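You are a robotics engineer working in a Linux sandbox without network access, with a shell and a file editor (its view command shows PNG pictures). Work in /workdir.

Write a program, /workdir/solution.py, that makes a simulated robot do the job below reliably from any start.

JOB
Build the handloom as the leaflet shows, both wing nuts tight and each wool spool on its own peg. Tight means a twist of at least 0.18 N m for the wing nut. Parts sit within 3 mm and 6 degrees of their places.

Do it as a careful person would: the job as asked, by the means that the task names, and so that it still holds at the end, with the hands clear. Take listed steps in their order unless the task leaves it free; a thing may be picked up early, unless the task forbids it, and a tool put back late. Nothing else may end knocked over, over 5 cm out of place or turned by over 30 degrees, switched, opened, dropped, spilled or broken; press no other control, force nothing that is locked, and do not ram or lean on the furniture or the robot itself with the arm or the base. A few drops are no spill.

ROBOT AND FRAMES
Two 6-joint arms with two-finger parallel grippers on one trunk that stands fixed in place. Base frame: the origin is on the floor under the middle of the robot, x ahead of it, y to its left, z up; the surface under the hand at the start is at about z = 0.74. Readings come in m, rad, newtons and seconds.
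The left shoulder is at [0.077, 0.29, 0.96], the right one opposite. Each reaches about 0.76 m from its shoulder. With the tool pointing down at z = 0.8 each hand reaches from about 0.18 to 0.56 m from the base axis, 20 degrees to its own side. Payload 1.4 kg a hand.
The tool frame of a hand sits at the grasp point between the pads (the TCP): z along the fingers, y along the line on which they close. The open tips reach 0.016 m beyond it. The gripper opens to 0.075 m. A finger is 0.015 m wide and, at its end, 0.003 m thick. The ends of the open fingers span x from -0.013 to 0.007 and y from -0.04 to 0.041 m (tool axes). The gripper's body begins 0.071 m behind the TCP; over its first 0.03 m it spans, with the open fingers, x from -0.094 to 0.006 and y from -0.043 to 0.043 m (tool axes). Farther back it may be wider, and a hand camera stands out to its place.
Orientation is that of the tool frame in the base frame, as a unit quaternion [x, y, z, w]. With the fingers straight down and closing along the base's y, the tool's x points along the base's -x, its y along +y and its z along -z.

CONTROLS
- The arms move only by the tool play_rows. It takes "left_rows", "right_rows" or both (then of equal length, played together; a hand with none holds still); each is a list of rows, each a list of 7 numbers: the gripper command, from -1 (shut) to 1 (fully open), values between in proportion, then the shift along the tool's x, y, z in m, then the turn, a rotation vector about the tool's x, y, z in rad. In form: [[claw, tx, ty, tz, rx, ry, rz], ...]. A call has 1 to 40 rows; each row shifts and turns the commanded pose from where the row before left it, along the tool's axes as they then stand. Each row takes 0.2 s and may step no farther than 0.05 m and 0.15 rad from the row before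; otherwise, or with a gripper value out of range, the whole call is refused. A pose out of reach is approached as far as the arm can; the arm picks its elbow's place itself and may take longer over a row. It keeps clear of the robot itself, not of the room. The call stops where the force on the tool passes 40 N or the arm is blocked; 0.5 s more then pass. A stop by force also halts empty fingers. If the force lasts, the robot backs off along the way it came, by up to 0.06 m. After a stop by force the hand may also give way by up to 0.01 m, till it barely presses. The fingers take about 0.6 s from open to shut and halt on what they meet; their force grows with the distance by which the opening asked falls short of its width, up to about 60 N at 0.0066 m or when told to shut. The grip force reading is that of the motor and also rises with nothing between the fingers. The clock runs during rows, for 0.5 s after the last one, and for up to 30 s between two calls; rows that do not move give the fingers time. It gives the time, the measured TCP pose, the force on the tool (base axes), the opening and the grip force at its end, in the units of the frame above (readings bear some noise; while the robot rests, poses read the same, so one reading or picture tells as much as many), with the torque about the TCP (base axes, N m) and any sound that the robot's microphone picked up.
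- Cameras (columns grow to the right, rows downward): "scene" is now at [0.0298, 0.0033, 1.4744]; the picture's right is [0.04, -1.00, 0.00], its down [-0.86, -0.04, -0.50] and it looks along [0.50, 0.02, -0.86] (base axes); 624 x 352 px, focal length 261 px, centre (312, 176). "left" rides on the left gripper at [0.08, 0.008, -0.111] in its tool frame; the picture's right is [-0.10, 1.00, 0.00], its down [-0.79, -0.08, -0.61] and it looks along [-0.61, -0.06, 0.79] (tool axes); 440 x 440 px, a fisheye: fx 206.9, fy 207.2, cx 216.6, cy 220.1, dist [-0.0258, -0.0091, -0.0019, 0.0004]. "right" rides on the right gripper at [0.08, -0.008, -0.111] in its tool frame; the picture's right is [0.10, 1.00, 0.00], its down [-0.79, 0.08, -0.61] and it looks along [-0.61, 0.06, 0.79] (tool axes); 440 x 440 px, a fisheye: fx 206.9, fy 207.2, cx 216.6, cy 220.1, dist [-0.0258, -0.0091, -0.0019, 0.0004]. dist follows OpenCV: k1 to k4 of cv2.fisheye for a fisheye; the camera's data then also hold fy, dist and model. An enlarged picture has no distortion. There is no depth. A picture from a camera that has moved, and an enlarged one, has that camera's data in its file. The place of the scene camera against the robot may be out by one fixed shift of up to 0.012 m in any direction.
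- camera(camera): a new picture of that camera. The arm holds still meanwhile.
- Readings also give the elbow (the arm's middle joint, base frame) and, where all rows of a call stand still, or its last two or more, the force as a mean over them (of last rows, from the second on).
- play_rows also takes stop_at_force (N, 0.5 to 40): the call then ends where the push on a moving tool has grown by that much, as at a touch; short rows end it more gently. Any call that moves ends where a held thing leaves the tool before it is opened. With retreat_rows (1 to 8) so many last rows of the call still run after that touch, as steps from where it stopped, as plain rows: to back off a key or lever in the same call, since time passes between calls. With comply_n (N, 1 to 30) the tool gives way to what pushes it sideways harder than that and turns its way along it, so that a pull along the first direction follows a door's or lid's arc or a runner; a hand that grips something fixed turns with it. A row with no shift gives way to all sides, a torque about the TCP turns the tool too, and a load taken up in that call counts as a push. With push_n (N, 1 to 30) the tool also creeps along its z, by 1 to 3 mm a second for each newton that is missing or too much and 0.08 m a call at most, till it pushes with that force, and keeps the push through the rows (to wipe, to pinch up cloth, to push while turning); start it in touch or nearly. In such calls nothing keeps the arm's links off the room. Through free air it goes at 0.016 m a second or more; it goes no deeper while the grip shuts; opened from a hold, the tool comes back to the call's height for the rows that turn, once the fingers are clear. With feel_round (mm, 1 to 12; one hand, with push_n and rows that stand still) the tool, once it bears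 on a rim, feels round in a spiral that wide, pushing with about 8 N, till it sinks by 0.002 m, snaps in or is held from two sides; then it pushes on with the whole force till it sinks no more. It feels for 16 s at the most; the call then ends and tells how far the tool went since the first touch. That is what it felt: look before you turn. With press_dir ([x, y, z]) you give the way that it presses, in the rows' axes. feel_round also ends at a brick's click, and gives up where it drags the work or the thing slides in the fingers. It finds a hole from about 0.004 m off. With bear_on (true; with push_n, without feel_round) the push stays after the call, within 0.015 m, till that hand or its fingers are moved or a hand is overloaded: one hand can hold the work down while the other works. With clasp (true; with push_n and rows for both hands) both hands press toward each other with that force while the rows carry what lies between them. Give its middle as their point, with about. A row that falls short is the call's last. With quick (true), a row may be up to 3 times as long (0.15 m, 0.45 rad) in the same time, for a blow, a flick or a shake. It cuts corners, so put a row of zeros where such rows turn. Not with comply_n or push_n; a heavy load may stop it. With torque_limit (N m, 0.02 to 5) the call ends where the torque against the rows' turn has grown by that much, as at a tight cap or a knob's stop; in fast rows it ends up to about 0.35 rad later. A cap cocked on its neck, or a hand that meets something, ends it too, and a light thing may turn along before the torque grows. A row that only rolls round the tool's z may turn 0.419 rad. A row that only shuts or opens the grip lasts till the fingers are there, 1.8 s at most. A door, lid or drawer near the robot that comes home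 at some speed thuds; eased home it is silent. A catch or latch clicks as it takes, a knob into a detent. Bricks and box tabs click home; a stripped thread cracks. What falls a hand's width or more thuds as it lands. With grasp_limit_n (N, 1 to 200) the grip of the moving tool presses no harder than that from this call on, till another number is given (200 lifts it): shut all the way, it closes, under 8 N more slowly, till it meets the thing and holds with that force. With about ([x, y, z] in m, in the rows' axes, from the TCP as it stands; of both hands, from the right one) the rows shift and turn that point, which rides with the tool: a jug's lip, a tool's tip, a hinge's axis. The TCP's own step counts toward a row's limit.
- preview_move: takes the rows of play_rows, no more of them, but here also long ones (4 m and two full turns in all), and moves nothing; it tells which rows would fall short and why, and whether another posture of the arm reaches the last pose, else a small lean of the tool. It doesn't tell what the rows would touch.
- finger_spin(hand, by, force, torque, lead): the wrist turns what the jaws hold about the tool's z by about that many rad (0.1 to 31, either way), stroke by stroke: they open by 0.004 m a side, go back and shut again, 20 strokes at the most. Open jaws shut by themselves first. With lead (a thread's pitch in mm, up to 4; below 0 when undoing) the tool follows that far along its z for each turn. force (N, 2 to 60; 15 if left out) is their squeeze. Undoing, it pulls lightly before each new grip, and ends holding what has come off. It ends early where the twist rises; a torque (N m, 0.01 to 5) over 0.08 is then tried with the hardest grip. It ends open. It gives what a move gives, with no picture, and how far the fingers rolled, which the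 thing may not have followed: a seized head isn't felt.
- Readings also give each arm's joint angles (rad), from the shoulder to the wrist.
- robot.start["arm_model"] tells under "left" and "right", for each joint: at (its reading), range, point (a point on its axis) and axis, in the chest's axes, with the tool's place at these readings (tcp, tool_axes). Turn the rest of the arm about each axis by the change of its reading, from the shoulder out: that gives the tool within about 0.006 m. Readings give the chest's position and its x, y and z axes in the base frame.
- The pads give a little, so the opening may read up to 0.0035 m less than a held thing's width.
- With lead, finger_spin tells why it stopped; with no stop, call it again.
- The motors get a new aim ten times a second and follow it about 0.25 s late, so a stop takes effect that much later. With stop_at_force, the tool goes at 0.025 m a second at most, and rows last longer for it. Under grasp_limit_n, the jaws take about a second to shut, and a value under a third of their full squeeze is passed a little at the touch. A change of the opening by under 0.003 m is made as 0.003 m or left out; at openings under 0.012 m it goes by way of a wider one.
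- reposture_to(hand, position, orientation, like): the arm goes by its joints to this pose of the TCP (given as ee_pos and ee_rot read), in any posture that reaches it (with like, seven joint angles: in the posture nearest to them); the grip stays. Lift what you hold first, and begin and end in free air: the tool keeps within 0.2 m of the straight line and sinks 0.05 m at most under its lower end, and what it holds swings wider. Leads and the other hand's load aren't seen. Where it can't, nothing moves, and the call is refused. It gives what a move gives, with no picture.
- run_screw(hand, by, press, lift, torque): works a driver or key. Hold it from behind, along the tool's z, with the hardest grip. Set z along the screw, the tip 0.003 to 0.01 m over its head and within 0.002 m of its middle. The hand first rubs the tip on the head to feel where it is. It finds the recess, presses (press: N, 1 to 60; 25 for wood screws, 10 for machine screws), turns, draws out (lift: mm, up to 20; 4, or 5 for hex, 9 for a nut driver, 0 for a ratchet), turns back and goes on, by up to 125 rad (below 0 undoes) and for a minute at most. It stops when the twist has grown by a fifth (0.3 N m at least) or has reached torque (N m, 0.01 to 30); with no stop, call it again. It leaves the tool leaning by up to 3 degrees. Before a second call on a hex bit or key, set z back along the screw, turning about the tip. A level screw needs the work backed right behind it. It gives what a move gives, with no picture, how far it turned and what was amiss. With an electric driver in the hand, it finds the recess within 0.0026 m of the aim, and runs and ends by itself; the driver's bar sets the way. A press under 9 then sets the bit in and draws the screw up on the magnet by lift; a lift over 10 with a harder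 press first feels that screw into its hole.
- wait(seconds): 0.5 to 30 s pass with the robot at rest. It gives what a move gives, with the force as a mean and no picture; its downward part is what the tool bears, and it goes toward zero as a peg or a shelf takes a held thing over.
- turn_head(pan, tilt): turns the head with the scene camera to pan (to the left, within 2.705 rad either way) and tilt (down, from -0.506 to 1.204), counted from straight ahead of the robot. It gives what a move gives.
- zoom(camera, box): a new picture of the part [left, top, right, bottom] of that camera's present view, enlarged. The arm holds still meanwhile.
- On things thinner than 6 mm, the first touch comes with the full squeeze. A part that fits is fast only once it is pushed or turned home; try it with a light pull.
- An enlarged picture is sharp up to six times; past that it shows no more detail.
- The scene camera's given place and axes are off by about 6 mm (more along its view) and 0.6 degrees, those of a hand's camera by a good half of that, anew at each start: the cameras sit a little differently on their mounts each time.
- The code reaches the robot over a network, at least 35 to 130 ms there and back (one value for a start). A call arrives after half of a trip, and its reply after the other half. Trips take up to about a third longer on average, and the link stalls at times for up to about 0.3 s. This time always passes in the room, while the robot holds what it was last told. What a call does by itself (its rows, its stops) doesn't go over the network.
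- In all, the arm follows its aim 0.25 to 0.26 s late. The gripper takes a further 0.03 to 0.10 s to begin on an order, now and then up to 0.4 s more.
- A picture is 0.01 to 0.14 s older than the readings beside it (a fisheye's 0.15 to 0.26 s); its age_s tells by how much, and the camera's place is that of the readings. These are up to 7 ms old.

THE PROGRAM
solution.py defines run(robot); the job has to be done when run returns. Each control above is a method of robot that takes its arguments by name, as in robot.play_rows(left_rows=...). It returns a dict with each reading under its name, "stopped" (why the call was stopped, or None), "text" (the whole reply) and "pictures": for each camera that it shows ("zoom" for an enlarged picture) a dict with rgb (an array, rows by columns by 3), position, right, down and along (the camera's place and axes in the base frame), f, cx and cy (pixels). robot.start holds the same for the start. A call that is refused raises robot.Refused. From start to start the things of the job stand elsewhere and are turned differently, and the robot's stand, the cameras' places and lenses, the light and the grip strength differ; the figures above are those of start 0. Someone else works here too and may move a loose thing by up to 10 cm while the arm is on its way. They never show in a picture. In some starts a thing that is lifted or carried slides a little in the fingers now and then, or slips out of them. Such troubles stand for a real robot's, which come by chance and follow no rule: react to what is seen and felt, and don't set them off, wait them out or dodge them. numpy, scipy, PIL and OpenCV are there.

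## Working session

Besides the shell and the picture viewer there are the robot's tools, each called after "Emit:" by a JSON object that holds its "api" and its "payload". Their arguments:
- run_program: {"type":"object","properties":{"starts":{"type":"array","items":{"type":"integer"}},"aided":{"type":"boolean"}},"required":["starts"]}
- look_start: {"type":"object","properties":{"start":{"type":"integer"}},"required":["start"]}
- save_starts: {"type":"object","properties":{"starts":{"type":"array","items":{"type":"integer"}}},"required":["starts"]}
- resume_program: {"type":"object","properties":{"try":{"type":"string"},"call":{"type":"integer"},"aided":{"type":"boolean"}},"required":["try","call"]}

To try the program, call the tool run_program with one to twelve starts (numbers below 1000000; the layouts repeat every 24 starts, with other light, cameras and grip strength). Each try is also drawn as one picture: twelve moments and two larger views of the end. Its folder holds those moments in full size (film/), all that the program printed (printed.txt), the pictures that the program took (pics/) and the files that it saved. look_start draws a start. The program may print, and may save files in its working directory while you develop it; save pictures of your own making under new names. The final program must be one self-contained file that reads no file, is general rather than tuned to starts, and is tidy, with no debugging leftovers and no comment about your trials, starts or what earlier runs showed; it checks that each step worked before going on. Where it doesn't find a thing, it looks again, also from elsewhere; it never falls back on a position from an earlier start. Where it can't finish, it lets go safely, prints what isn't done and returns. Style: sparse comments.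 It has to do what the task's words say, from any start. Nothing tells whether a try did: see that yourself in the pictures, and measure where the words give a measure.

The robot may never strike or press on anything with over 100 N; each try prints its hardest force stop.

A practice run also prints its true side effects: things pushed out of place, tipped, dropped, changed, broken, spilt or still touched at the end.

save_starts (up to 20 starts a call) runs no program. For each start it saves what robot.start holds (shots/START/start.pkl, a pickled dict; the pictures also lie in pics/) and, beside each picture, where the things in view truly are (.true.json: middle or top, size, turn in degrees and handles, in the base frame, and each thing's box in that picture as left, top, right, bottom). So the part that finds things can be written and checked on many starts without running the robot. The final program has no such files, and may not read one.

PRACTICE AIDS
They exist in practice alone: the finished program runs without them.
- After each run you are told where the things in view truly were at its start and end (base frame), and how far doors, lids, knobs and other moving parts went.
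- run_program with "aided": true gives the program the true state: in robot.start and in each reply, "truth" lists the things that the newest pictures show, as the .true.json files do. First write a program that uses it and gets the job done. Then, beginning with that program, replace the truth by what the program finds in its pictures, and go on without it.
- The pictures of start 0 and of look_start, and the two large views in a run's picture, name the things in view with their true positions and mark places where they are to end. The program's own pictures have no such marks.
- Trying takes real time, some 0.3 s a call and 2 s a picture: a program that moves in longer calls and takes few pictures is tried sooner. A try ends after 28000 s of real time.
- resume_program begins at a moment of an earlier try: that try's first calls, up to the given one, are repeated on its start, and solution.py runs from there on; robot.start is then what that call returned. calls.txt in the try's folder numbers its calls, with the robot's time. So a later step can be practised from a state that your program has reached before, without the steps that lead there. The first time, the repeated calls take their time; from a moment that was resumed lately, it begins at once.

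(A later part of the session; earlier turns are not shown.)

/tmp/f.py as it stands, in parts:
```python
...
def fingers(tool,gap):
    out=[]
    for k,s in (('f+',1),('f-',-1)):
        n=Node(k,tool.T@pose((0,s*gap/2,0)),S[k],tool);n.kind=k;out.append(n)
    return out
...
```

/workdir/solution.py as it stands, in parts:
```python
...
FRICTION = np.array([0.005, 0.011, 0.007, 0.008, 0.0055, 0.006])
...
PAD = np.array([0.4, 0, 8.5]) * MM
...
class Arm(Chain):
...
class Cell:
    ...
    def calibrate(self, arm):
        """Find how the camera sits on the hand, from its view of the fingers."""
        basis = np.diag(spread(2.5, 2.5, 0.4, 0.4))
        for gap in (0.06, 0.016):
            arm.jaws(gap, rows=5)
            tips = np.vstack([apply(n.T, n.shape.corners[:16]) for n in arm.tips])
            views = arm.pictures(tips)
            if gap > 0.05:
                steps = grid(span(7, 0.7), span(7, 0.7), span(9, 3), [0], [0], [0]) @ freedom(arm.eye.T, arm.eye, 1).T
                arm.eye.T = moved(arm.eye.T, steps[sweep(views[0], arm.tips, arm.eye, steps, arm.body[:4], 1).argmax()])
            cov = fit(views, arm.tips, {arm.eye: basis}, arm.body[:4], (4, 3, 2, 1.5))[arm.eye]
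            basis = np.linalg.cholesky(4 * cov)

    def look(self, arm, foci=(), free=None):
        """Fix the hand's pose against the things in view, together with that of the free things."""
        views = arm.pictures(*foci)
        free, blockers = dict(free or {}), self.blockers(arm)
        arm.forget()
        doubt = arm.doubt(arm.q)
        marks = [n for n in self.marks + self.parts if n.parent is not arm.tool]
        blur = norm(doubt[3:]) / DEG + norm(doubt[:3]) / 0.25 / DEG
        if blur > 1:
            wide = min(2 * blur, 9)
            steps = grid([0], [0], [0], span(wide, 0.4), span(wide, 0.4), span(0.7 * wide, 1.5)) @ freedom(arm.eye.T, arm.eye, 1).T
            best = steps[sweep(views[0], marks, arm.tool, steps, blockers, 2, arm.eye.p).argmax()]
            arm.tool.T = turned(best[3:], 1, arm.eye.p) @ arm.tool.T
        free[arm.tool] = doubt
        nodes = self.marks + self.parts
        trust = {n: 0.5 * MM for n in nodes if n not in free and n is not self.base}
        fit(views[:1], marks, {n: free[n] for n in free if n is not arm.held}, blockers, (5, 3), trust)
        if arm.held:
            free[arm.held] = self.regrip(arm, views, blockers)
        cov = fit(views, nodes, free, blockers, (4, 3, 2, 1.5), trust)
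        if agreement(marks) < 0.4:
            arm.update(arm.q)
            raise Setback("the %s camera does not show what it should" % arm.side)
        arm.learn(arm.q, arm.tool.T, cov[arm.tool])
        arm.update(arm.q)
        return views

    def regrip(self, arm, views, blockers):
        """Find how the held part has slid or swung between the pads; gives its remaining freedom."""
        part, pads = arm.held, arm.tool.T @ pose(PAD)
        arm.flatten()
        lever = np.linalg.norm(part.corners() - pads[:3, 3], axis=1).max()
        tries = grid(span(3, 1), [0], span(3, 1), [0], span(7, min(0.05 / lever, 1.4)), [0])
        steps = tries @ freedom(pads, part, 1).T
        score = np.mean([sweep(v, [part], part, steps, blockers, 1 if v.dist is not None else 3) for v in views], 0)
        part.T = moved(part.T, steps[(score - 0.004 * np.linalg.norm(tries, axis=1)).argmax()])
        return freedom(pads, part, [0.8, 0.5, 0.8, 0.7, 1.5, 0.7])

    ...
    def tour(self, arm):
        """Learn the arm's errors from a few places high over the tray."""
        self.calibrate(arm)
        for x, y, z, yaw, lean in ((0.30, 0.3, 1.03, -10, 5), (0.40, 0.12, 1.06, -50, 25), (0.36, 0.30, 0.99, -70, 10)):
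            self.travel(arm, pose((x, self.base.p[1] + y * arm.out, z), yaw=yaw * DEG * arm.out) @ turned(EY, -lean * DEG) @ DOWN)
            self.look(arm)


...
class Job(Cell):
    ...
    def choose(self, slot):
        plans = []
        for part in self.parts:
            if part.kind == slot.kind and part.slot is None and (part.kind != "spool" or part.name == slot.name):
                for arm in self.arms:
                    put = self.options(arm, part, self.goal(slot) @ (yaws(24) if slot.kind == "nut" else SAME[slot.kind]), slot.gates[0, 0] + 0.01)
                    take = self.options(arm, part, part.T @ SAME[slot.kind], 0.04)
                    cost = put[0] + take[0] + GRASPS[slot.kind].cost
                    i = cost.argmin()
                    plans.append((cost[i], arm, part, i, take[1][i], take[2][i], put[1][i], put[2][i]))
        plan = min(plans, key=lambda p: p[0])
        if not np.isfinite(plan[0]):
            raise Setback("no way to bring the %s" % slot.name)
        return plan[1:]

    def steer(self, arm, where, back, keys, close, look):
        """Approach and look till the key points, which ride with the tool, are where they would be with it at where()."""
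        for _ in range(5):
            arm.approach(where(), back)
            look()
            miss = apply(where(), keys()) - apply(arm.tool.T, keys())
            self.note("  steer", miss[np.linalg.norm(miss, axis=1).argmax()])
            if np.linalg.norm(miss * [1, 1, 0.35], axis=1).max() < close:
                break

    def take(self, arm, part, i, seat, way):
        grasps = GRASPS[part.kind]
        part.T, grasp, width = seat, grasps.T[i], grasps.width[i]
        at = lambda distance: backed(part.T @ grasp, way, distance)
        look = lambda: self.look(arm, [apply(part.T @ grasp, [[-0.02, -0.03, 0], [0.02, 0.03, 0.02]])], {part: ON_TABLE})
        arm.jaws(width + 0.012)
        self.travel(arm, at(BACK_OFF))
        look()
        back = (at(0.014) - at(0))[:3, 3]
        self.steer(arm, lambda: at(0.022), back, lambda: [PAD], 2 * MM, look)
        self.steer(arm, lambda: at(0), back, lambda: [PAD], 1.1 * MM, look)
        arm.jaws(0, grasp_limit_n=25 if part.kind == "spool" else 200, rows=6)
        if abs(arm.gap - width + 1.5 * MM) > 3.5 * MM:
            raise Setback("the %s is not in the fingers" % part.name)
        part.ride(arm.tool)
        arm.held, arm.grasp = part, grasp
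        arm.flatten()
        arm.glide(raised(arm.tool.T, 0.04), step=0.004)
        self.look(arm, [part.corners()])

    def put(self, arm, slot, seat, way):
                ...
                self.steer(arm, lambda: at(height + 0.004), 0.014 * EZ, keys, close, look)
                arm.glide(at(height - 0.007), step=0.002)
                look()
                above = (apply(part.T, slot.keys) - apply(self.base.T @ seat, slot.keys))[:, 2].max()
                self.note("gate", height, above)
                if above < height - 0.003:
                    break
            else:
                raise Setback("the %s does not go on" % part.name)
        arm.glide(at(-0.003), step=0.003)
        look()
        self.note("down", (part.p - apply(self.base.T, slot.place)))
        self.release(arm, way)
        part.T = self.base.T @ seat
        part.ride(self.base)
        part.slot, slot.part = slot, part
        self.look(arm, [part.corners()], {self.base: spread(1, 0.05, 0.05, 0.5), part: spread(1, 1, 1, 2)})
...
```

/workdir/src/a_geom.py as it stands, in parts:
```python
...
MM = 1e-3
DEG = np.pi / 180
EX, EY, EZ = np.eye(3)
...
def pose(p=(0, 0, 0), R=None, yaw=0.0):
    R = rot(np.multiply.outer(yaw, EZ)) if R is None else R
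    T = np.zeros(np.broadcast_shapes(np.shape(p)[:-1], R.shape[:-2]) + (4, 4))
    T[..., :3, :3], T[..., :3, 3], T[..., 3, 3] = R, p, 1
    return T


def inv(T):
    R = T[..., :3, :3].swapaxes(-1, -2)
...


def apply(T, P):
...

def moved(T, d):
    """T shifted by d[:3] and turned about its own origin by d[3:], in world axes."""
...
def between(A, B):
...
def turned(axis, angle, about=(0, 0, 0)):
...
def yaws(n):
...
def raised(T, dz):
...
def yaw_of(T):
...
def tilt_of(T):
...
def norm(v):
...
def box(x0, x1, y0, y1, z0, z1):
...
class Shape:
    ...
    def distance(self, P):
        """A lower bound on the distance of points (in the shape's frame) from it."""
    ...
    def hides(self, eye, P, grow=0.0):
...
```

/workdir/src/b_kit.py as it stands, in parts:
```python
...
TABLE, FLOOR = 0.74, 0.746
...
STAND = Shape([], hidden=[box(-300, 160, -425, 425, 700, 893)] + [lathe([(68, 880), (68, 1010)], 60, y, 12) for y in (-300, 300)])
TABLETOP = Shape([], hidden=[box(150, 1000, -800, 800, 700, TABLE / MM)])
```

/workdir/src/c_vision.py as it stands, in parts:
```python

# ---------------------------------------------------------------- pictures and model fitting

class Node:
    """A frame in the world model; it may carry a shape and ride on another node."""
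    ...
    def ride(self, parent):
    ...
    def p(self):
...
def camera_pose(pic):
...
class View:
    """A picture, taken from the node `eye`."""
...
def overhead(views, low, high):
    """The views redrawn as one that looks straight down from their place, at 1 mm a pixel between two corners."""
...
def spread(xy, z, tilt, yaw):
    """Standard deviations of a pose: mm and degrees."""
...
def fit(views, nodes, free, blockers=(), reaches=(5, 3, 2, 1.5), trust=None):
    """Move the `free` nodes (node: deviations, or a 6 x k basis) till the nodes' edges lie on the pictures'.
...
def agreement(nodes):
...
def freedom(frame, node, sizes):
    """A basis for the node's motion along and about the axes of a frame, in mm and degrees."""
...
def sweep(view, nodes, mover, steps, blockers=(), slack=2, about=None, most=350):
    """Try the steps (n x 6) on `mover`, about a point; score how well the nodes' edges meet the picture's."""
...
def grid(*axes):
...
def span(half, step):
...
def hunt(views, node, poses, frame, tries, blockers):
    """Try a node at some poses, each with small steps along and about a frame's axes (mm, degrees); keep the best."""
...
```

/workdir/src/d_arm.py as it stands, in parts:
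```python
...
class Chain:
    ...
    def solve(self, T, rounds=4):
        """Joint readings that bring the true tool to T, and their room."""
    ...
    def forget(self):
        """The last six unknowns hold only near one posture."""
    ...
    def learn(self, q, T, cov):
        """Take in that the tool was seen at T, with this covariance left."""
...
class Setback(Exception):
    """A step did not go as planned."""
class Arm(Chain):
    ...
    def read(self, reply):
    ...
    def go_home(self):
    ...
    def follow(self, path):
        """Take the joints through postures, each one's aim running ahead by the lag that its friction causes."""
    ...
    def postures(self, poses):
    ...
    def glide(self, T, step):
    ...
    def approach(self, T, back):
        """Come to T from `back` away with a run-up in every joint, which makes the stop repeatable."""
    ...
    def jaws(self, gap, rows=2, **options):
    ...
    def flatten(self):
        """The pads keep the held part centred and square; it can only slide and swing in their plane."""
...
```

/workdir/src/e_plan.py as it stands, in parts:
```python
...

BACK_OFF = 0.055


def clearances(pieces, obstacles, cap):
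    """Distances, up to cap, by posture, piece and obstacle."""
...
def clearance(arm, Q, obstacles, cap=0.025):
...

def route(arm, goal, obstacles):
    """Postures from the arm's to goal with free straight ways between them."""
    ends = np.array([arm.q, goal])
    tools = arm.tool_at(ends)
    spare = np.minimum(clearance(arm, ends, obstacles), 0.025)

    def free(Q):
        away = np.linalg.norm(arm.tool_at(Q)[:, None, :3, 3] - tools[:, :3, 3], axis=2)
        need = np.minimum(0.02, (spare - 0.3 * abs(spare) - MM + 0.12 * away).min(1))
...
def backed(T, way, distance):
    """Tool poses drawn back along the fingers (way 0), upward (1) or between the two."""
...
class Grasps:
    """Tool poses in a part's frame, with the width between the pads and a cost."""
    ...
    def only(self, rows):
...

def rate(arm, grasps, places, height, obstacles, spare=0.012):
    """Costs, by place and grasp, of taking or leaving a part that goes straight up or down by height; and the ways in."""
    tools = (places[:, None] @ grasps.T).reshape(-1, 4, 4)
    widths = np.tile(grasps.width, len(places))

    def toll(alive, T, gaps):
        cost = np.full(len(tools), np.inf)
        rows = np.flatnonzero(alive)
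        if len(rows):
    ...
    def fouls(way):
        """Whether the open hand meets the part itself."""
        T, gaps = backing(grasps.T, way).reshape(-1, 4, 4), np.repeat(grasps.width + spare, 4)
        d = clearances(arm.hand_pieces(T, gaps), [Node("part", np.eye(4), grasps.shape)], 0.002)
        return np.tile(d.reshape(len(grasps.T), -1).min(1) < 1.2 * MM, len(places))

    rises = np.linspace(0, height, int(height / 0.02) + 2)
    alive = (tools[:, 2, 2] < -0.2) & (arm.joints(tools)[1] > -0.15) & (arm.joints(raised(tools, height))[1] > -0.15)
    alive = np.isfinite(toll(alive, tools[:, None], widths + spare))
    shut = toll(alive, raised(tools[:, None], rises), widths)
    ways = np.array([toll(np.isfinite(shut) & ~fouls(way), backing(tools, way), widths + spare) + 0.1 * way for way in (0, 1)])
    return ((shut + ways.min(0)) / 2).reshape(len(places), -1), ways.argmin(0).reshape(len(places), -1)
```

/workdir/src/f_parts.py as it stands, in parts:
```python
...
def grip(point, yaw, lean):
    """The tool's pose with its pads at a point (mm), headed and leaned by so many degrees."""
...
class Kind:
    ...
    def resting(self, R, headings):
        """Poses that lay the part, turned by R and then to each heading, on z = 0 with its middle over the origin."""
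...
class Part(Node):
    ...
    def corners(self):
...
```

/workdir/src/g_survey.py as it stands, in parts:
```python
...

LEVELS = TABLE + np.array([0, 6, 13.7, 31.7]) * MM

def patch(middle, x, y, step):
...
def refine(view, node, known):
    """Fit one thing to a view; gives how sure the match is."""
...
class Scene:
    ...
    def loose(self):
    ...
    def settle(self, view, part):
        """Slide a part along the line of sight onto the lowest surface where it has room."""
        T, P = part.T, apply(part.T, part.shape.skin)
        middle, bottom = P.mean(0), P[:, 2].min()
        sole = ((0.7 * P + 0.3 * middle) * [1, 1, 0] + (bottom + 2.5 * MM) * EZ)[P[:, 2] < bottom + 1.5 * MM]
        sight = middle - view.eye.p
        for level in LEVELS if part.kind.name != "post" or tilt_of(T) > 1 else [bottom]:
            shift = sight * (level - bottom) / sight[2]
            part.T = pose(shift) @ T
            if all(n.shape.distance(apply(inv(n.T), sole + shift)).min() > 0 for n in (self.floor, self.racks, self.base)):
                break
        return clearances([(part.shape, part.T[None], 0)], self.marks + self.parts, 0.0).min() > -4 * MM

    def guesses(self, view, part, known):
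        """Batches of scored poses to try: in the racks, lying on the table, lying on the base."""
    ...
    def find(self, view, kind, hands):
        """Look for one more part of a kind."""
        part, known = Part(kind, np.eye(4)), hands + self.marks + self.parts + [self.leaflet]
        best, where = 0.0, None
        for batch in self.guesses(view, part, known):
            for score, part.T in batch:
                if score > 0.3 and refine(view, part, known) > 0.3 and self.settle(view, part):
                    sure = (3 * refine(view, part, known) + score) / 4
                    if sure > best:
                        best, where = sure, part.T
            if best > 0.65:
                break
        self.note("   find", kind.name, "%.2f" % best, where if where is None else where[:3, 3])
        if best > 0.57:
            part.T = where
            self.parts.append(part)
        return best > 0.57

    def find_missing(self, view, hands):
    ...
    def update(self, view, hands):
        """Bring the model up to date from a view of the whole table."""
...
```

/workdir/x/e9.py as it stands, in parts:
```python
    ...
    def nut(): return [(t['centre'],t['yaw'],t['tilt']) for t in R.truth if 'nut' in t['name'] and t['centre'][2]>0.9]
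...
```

```bash
cd /workdir && python3 - <<'EOF'
def sub(path, a, b):
    s=open(path).read(); assert s.count(a)==1,(path,a,s.count(a)); open(path,'w').write(s.replace(a,b))
f='src/g_survey.py'
sub(f,'''        for level in LEVELS if part.kind.name != "post" or tilt_of(T) > 1 else [bottom]:
''','''        for level in LEVELS:
''')
sub(f,'''        return clearances([(part.shape, part.T[None], 0)], self.marks + self.parts, 0.0).min() > -4 * MM
''','')
sub(f,'''        for batch in self.guesses(view, part, known):
            for score, part.T in batch:
                if score > 0.3 and refine(view, part, known) > 0.3 and self.settle(view, part):
                    sure = (3 * refine(view, part, known) + score) / 4
                    if sure > best:
                        best, where = sure, part.T
            if best > 0.65:
                break
''','''        for lying, batch in enumerate(self.guesses(view, part, known)):
            for score, part.T in batch:
                if score > 0.3 and refine(view, part, known) > 0.3:
                    if lying:
                        self.settle(view, part)
                    sure = (3 * refine(view, part, known) + score) / 4
                    room = clearances([(part.shape, part.T[None], 0)], [self.base] + self.parts, 0.0).min()
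                    if sure > best and room > -4 * MM:
                        best, where = sure, part.T
            if best > SURE:
                break
''')
sub(f,'''        if best > 0.57:
            part.T = where
            self.parts.append(part)
        return best > 0.57''','''        if best > SURE:
            part.T = where
            self.parts.append(part)
        return best > SURE''')
sub(f,'LEVELS = TABLE','SURE = 0.63\nLEVELS = TABLE')
EOF
cat > src/h_cell.py <<'EOF'


# ---------------------------------------------------------------- the workplace, as the robot sees it

ON_TABLE = spread(2, 0.1, 0.1, 3)


class Cell(Scene):
    def __init__(self, robot):
        super().__init__()
        self.robot, self.head, self.stale = robot, None, False
        self.arms = [Arm(robot, side) for side in ("left", "right")]
        self.room = [Node("stand", np.eye(4), STAND), Node("table", np.eye(4), TABLETOP), self.floor, self.leaflet]

    def other(self, arm):
        return self.arms[arm is self.arms[0]]

    def obstacles(self, *but):
        return [n for n in self.room + self.marks + self.parts if n not in but]

    def blockers(self, own):
        return self.marks + self.parts + own.body[:5] + self.other(own).body

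    def survey(self):
        """With both arms out of the way, go over the table with the head's camera."""
        for arm in self.arms:
            self.park(arm)
        pictures = [self.robot.camera(camera="scene")["pictures"]["scene"]]
        self.head = self.head or Node("head", camera_pose(pictures[0]))
        for left, top in itertools.product((0, 208, 416), (70, 187)):
            pictures.append(self.robot.zoom(camera="scene", box=[left, top, left + 208, top + 117])["pictures"]["zoom"])
        view = overhead([View(picture, self.head) for picture in pictures], np.array([0.15, -0.74]), np.array([0.9, 0.66]))
        self.update(view, [arm.held for arm in self.arms if arm.held] + self.arms[0].body + self.arms[1].body)
        self.stale = False
        return view

    def calibrate(self, arm):
        """Find how the camera sits on the hand, from its view of the fingers."""
        basis = np.diag(spread(2.5, 2.5, 0.4, 0.4))
        for gap in (0.06, 0.016):
            arm.jaws(gap, rows=4)
            views = arm.pictures(np.vstack([apply(n.T, n.shape.corners[:16]) for n in arm.tips]))
            if gap > 0.05:
                steps = grid(span(7, 0.7), span(7, 0.7), span(9, 3), [0], [0], [0]) @ freedom(arm.eye.T, arm.eye, 1).T
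                arm.eye.T = moved(arm.eye.T, steps[sweep(views[0], arm.tips, arm.eye, steps, arm.body[:4], 1).argmax()])
            cov = fit(views, arm.tips, {arm.eye: basis}, arm.body[:4], (4, 3, 2, 1.5))[arm.eye]
            basis = np.linalg.cholesky(4 * cov)

    def look(self, arm, foci=(), target=None, leeway=ON_TABLE):
        """Fix the hand's pose against the things in view, along with that of the loose parts, a target and a held part."""
        views, blockers = arm.pictures(*foci), self.blockers(arm)
        things = [n for n in self.marks + self.parts if n is not arm.held]
        before = {n: n.local for n in self.marks + self.parts}
        arm.forget()
        doubt = arm.doubt(arm.q)
        blur = (norm(doubt[3:]) + norm(doubt[:3]) / 0.25) / DEG
        free = {part: ON_TABLE for part in self.loose()}
        free.update({arm.tool: doubt, self.base: spread(0.5, 0.05, 0.05, 0.3)}, **{})
        if target:
            free[target] = leeway
        for wide in (min(2 * blur, 9) * (blur > 1), 9):
            steps = grid([0], [0], [0], span(wide, 0.4), span(wide, 0.4), span(0.7 * wide, 1.5)) @ freedom(arm.eye.T, arm.eye, 1).T
            best = steps[sweep(views[0], things, arm.tool, steps, blockers, 2, arm.eye.p).argmax()]
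            arm.tool.T = turned(best[3:], 1, arm.eye.p) @ arm.tool.T
            fit(views[:1], things, {arm.tool: doubt}, blockers, (5, 3), {n: MM for n in things})
            if agreement(things) > 0.5:
                break
            arm.update(arm.q)
        trust = {n: 0.5 * MM for n in things if n not in free}
        for thorough in (False, True):
            if arm.held:
                free[arm.held] = self.regrip(arm, views, blockers, thorough)
            if target and (thorough or target.slot):
                self.pick_out(target, views, blockers)
            cov = fit(views, self.marks + self.parts, free, blockers, (4, 3, 2, 1.5), trust)
            amiss = [n for n in (arm.held, target) if n and n.points > 10 and n.match < 0.6]
            if not amiss:
                break
        fair = agreement(things) > 0.4
        for node in before:
            if not fair or (node in free and node.match < 0.45):
                node.local = before[node]
        if fair:
            arm.learn(arm.q, arm.tool.T, cov[arm.tool])
        arm.update(arm.q)
        if not fair:
            raise Setback("the %s camera does not show what it should" % arm.side)
        self.stale |= any(n.points > 40 and n.match < 0.3 for n in self.parts + [self.base])
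        for part in amiss:
            if part.match < 0.45:
                raise Setback("the %s is not where it was" % part.name)
        return views

    def pick_out(self, part, views, blockers):
        """Find a nut's heading on its stud, or a loose part that lies a little off."""
        if part.slot and part.kind.name == "nut":
            hunt(views, part, part.T @ yaws(30)[:15], np.eye(4), grid([0], [0], span(1, 1), [0], [0], [0]), blockers)
        elif not part.slot:
            poses = turned(EZ, span(12, 4) * DEG, part.p) @ part.T
            hunt(views, part, poses, np.eye(4), grid(span(12, 1), span(12, 1), [0], [0], [0], [0]), blockers)

    def regrip(self, arm, views, blockers, thorough):
        """Find how the held part has slid or swung between the pads; gives its remaining freedom."""
        part, pads = arm.held, arm.tool.T @ pose(PAD)
        arm.flatten()
        fine = min(0.05 / np.linalg.norm(part.corners() - pads[:3, 3], axis=1).max(), 1.4)
        slide, swing = (12, 40) if thorough else (3, 0)
        poses = turned(pads[:3, 1], span(swing, 10) * DEG, pads[:3, 3]) @ part.T
        hunt(views, part, poses, pads, grid(span(slide, 1), [0], span(slide, 1), [0], span(6, fine), [0]), blockers)
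        return freedom(pads, part, [0.8, 0.5, 0.8, 0.7, 1.5, 0.7])

    def travel(self, arm, T):
        self.park(self.other(arm))
        way = route(arm, arm.postures(T[None])[0], self.obstacles(arm.held) + self.other(arm).body)
        arm.lag, arm.parked = (arm.lag + np.outer([-1, 1], FRICTION)) / 2, False
        arm.follow([q for a, b in zip(way, way[1:]) for q in arm.steps(a, b, 0.03)])

    def park(self, arm):
        if not arm.parked:
            self.travel(arm, arm.home)
            arm.go_home()

    def tour(self, arm):
        """Learn the arm's errors from a few places high over the tray."""
        self.calibrate(arm)
        for x, y, z, yaw, lean in ((0.30, 0.3, 1.03, -10, 5), (0.40, 0.12, 1.06, -50, 25), (0.36, 0.30, 1.01, -70, 10)):
            self.travel(arm, pose((x, self.base.p[1] + y * arm.out, z)) @ grip((0, 0, 0), yaw * arm.out, lean))
            self.look(arm)

    def lookouts(self, arm, target, distance, *see_through):
        """Free tool poses from which the hand's camera has a clear view of a point, the steepest views first."""
        R = np.array([grip((0, 0, 0), yaw, lean) for lean in range(-10, 66, 15) for yaw in span(150, 15)])
        sight = R[:, :3, :3] @ [-0.3, 0, 0.95]
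        T = pose(target - distance * sight - R[:, :3, :3] @ arm.eye.local[:3, 3], R[:, :3, :3])
        Q, room = arm.solve(T)
        keep = np.flatnonzero(room > 0.15)
        if len(keep):
            keep = keep[clearance(arm, Q[keep], self.obstacles()) > 0.02]
        for node in self.obstacles(*see_through):
            back = inv(node.T)
            keep = keep[~node.shape.hides(apply(back, target), apply(back, target - distance * sight[keep]))]
        return T[keep]

    def scout(self, wanted):
        """Go over the table with the hands' cameras till wanted() finds something."""
        for x, y in itertools.product((0.22, 0.05, -0.12), (-0.3, 0.3, -0.1, 0.1)):
            spot, arm = apply(self.tray.T, [x, y, 0.04]), self.arms[y < 0]
            for T in self.lookouts(arm, spot, 0.3)[:1]:
                self.travel(arm, T)
                view = overhead(self.look(arm), spot[:2] - 0.16, spot[:2] + 0.16)
                self.find_missing(view, arm.body[:4])
            if wanted():
                return
EOF
sed -i 's/, \*\*{})/)/' src/h_cell.py
cat > src/i_job.py <<'EOF'


# ---------------------------------------------------------------- taking and setting parts

NUDGES = np.array([(0, 0, 0), (0, 0, 0), (1, 0, 0), (-1, 0, 0), (0, 1, 0), (0, -1, 0)]) * MM
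LIFT = 0.04


class Handler(Cell):
    def costs(self, arm, part, grasps, places, height):
        return rate(arm, grasps, places, height, self.obstacles(part))

    def rests(self, part):
        """Poses on the tray's floor, well clear of everything, where a part can be set down for a new grasp."""
        spots = apply(self.tray.T, patch([0, 0, FLOOR - TABLE], 0.12, 0.32, 0.04))
        others = [n for n in self.marks + self.parts if n is not part]
        room = np.min([n.shape.distance(apply(inv(n.T), spots + 0.007 * EZ)) for n in others], 0)
        spots = spots[np.argsort(np.hypot(*(spots - self.base.p)[:, :2].T) - 4 * np.minimum(room, 0.08))[:12]]
        places = (pose(spots)[:, None] @ part.kind.resting(np.eye(3), np.arange(0, 360, 30))).reshape(-1, 4, 4)
        return places[clearances([(part.shape, places, 0)], others, 0.02).min((1, 2)) > 0.008]

    def onward(self, part, slot):
        """The resting poses from which some arm can take a part to its slot, and the cost of that."""
        places = self.rests(part)
        total = np.full(len(places), np.inf)
        for arm in self.arms if len(places) else ():
            put = self.costs(arm, part, part.kind.grasps, self.base.T @ slot.seats, slot.top)[0].min(0) + part.kind.grasps.cost
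            best = np.argsort(put)[:8]
            total = np.minimum(total, (self.costs(arm, part, part.kind.grasps.only(best), places, LIFT)[0] + put[best]).min(1))
        best = np.argsort(total)[:30]
        return places[best], total[best]

    def fetch(self, slot):
        """Take up a part for the slot, in a grasp that can set it there, or else on a resting place along the way."""
        grasps, takes, plans = slot.kind.grasps, [], []
        for part, arm in itertools.product(filter(slot.suits, self.parts), self.arms):
            take, way = self.costs(arm, part, grasps, part.T @ slot.kind.same, LIFT)
            take = take + grasps.cost + self.spent.get(arm, 0)
            if np.isfinite(take).any():
                takes.append((arm, part, take, way))
                plans.append(take + self.costs(arm, part, grasps, self.base.T @ slot.seats, slot.top)[0].min(0))
        if not takes:
            raise Setback("no part for the %s within reach" % slot.name)
        if min(plan.min() for plan in plans) > DETOUR:
            for k, (arm, part, take, _) in enumerate(takes):
                places, onward = self.onward(part, slot)
                if len(places):
                    down = self.costs(arm, part, grasps, places, LIFT)[0] + onward[:, None]
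                    plans[k] = np.minimum(plans[k], take + down.min(0) + DETOUR / 2)
        k = np.argmin([plan.min() for plan in plans])
        if not np.isfinite(plans[k].min()):
            raise Setback("no way to bring the %s" % slot.name)
        (arm, part, _, way), (turn, i) = takes[k], np.unravel_index(plans[k].argmin(), plans[k].shape)
        self.note("plan", slot.name, arm.side, "%.1f" % plans[k].min(), part.p, apply(grasps.T[i], PAD), grasps.T[i][:3, 2], way[turn, i])
        part.T = part.T @ slot.kind.same[turn]
        self.take(arm, part, grasps.T[i], grasps.width[i], way[turn, i])
        return arm

    def steer(self, arm, where, back, keys, close, look):
        """Approach and look till the key points, which ride with the tool, are where they would be with it at where()."""
        for _ in range(4):
            arm.approach(where(), back)
            look()
            miss = apply(where(), keys()) - apply(arm.tool.T, keys())
            self.note("  steer", miss[np.linalg.norm(miss, axis=1).argmax()])
            miss = np.linalg.norm(miss * [1, 1, 0.35], axis=1).max()
            if miss < close:
                return
        if miss > close + 3 * MM:
            raise Setback("the %s hand does not come to its place" % arm.side)

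    def take(self, arm, part, grasp, width, way):
        def at(distance):
            return backed(part.T @ grasp, way, distance)

        def look():
            self.look(arm, [apply(at(0), box(-20, 20, -30, 30, 0, 20) * MM)], part)
            if self.stale:
                raise Setback("something has been moved")

        arm.jaws(width + SPARE)
        self.travel(arm, at(BACK_OFF))
        look()
        back = (at(0.014) - at(0))[:3, 3]
        self.steer(arm, lambda: at(0.022), back, lambda: [PAD], 2.5 * MM, look)
        self.steer(arm, lambda: at(0), back, lambda: [PAD], 1.3 * MM, look)
        arm.jaws(0, rows=3, grasp_limit_n=25 if part.kind.name == "spool" else 200)
        self.note("gap", arm.gap, width)
        if abs(arm.gap - width + 1.5 * MM) > 4 * MM:
            raise Setback("the %s is not in the fingers" % part.name)
        part.ride(arm.tool)
        arm.held, arm.grasp = part, grasp
        arm.flatten()
        arm.glide(raised(arm.tool.T, LIFT), 0.004)
        self.look(arm, [part.corners()])

    def lower(self, arm, seat, gates, keys):
        """Bring the held part straight down to a pose in the base's frame, lining it up afresh at each gate."""
        part = arm.held

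        def at(height, nudge=NUDGES[0]):
            return pose(nudge + height * EZ) @ self.base.T @ seat @ inv(part.local)

        def look():
            spots = apply(part.T, keys)
            spots = spots if np.ptp(spots, axis=0).max() > 0.1 else spots.mean(0)[None]
            self.look(arm, [p + box(-15, 15, -15, 15, -15, 20) * MM for p in spots])
            return (apply(part.T, keys) - apply(self.base.T @ seat, keys))[:, 2].max()

        self.travel(arm, at(gates[0, 0] + 0.018))
        look()
        for height, close in gates:
            for nudge in NUDGES:
                self.steer(arm, lambda: at(height + 0.004, nudge), 0.014 * EZ, lambda: apply(part.local, keys), close, look)
                arm.glide(at(max(height - 0.007, -0.003), nudge), 0.002)
                above = look()
                self.note("gate", height, above)
                if above < max(height - 2.5 * MM, 1.5 * MM):
                    break
            else:
                raise Setback("the %s does not go on" % part.name)
        for press in (0.003, 0.008, 0.014):
            if above > 1.2 * MM:
                arm.glide(at(-press), 0.003)
                above = look()
                self.note("down", above)
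        if above > 2.5 * MM:
            raise Setback("the %s does not go home" % part.name)

    def release(self, arm, way):
        arm.held.ride(None)
        arm.held = None
        arm.jaws(arm.gap + SPARE + 2 * MM)
        arm.glide(backed(arm.tool.T, way, BACK_OFF), 0.006)

    def in_hand(self, arm):
        return Grasps(arm.held.shape, inv(arm.held.local)[None], np.array([arm.gap]), np.zeros(1))

    def set_down(self, arm, slot):
        """Leave the held part on the tray, where it can be taken in a better grasp."""
        part = arm.held
        places, onward = self.onward(part, slot)
        if len(places):
            cost, way = self.costs(arm, part, self.in_hand(arm), places, LIFT)
            cost = cost[:, 0] + onward
        if not len(places) or not np.isfinite(cost.min()):
            raise Setback("no place to set the %s down" % part.name)
        self.note("set down", places[cost.argmin(), :3, 3], "%.1f" % cost.min())
        seat = inv(self.base.T) @ places[cost.argmin()]
        self.lower(arm, seat, np.array([[2, 3]]) * MM, np.zeros((1, 3)))
        self.release(arm, way[cost.argmin(), 0])
        part.T = pose(part.p * [1, 1, 0] + places[cost.argmin(), 2, 3] * EZ, yaw=yaw_of(part.T))
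        self.look(arm, [part.corners()], part)

    def deliver(self, arm, slot):
        """Fit the held part, or set it down if this grasp does not serve."""
        part = arm.held
        cost, way = (x[:, 0] for x in self.costs(arm, part, self.in_hand(arm), self.base.T @ slot.seats, slot.top))
        turns = np.zeros(len(cost), int)
        if slot.kind.name == "nut":
            turns = np.cumprod([np.roll(cost, k) < 6 for k in range(1, 9)], 0).sum(0)
        best = (cost - 0.3 * turns).argmin()
        self.note("deliver", "%.1f" % cost[best], turns[best])
        if cost[best] > 2 * DETOUR:
            return self.set_down(arm, slot)
        self.lower(arm, slot.seats[best], slot.gates, slot.keys)
        if turns[best]:
            self.swing(arm, part, -15 * DEG * turns[best], -2 * MM)
        self.release(arm, way[best])
        self.seat(part, slot)
        self.inspect(arm, part)

    def swing(self, arm, nut, angle, rise=0.0):
        """Turn the tool about a nut's axis."""
        share = np.linspace(0, 1, int(abs(angle) / 0.1) + 2)[1:]
        arm.follow(arm.postures(raised(turned(EZ, share * angle, nut.p) @ arm.tool.T, share * rise)))

    def inspect(self, arm, part):
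        """Check that a fitted part has stayed in its seat."""
        seat = part.local
        self.look(arm, [part.corners()], part, spread(1, 1, 1.5, 3))
        off = between(seat, part.local)
        self.note("inspect", off[:3], (off[3:] / DEG).round(1).tolist(), "%.2f" % part.match)
        if part.kind.name != "nut":
            part.local = seat
EOF
cat >> src/e_plan.py <<'EOF'
EOF
python3 - <<'EOF'
def sub(path, a, b):
    s=open(path).read(); assert s.count(a)==1,(path,a,s.count(a)); open(path,'w').write(s.replace(a,b))
f='/workdir/src/e_plan.py'
s=open(f).read()
s=s.replace('BACK_OFF = 0.055\n','BACK_OFF, SPARE = 0.055, 0.012\n').replace(', obstacles, spare=0.012):',', obstacles):').replace('widths + spare','widths + SPARE').replace('width + spare','width + SPARE')
open(f,'w').write(s)
sub('/workdir/src/i_job.py','LIFT = 0.04\n','LIFT, DETOUR = 0.04, 6.0\n')
EOF
grep -n "spare\|SPARE" src/e_plan.py; sed -n 1,60p runs/025_start0/calls.txt | cut -c1-200 | head -20
```

```text
5:BACK_OFF, SPARE = 0.055, 0.012
38:    spare = np.minimum(clearance(arm, ends, obstacles), 0.025)
42:        need = np.minimum(0.02, (spare - 0.3 * abs(spare) - MM + 0.12 * away).min(1))
112:        T, gaps = backing(grasps.T, way).reshape(-1, 4, 4), np.repeat(grasps.width + SPARE, 4)
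118:    alive = np.isfinite(toll(alive, tools[:, None], widths + SPARE))
120:    ways = np.array([toll(np.isfinite(shut) & ~fouls(way), backing(tools, way), widths + SPARE) + 0.1 * way for way in (0, 1)])
1 2.0 s reposture_to
2 4.2 s reposture_to
3 6.0 s play_rows
4 6.0 s camera
5 6.1 s zoom
6 8.0 s play_rows
7 8.1 s camera
8 8.2 s zoom
9 12.2 s play_rows
10 12.2 s camera
11 16.0 s play_rows
12 16.0 s camera
13 19.5 s play_rows
14 19.5 s camera
15 26.1 s play_rows
16 27.9 s play_rows
17 27.9 s camera
18 28.0 s zoom
19 30.1 s play_rows
20 30.2 s camera
```

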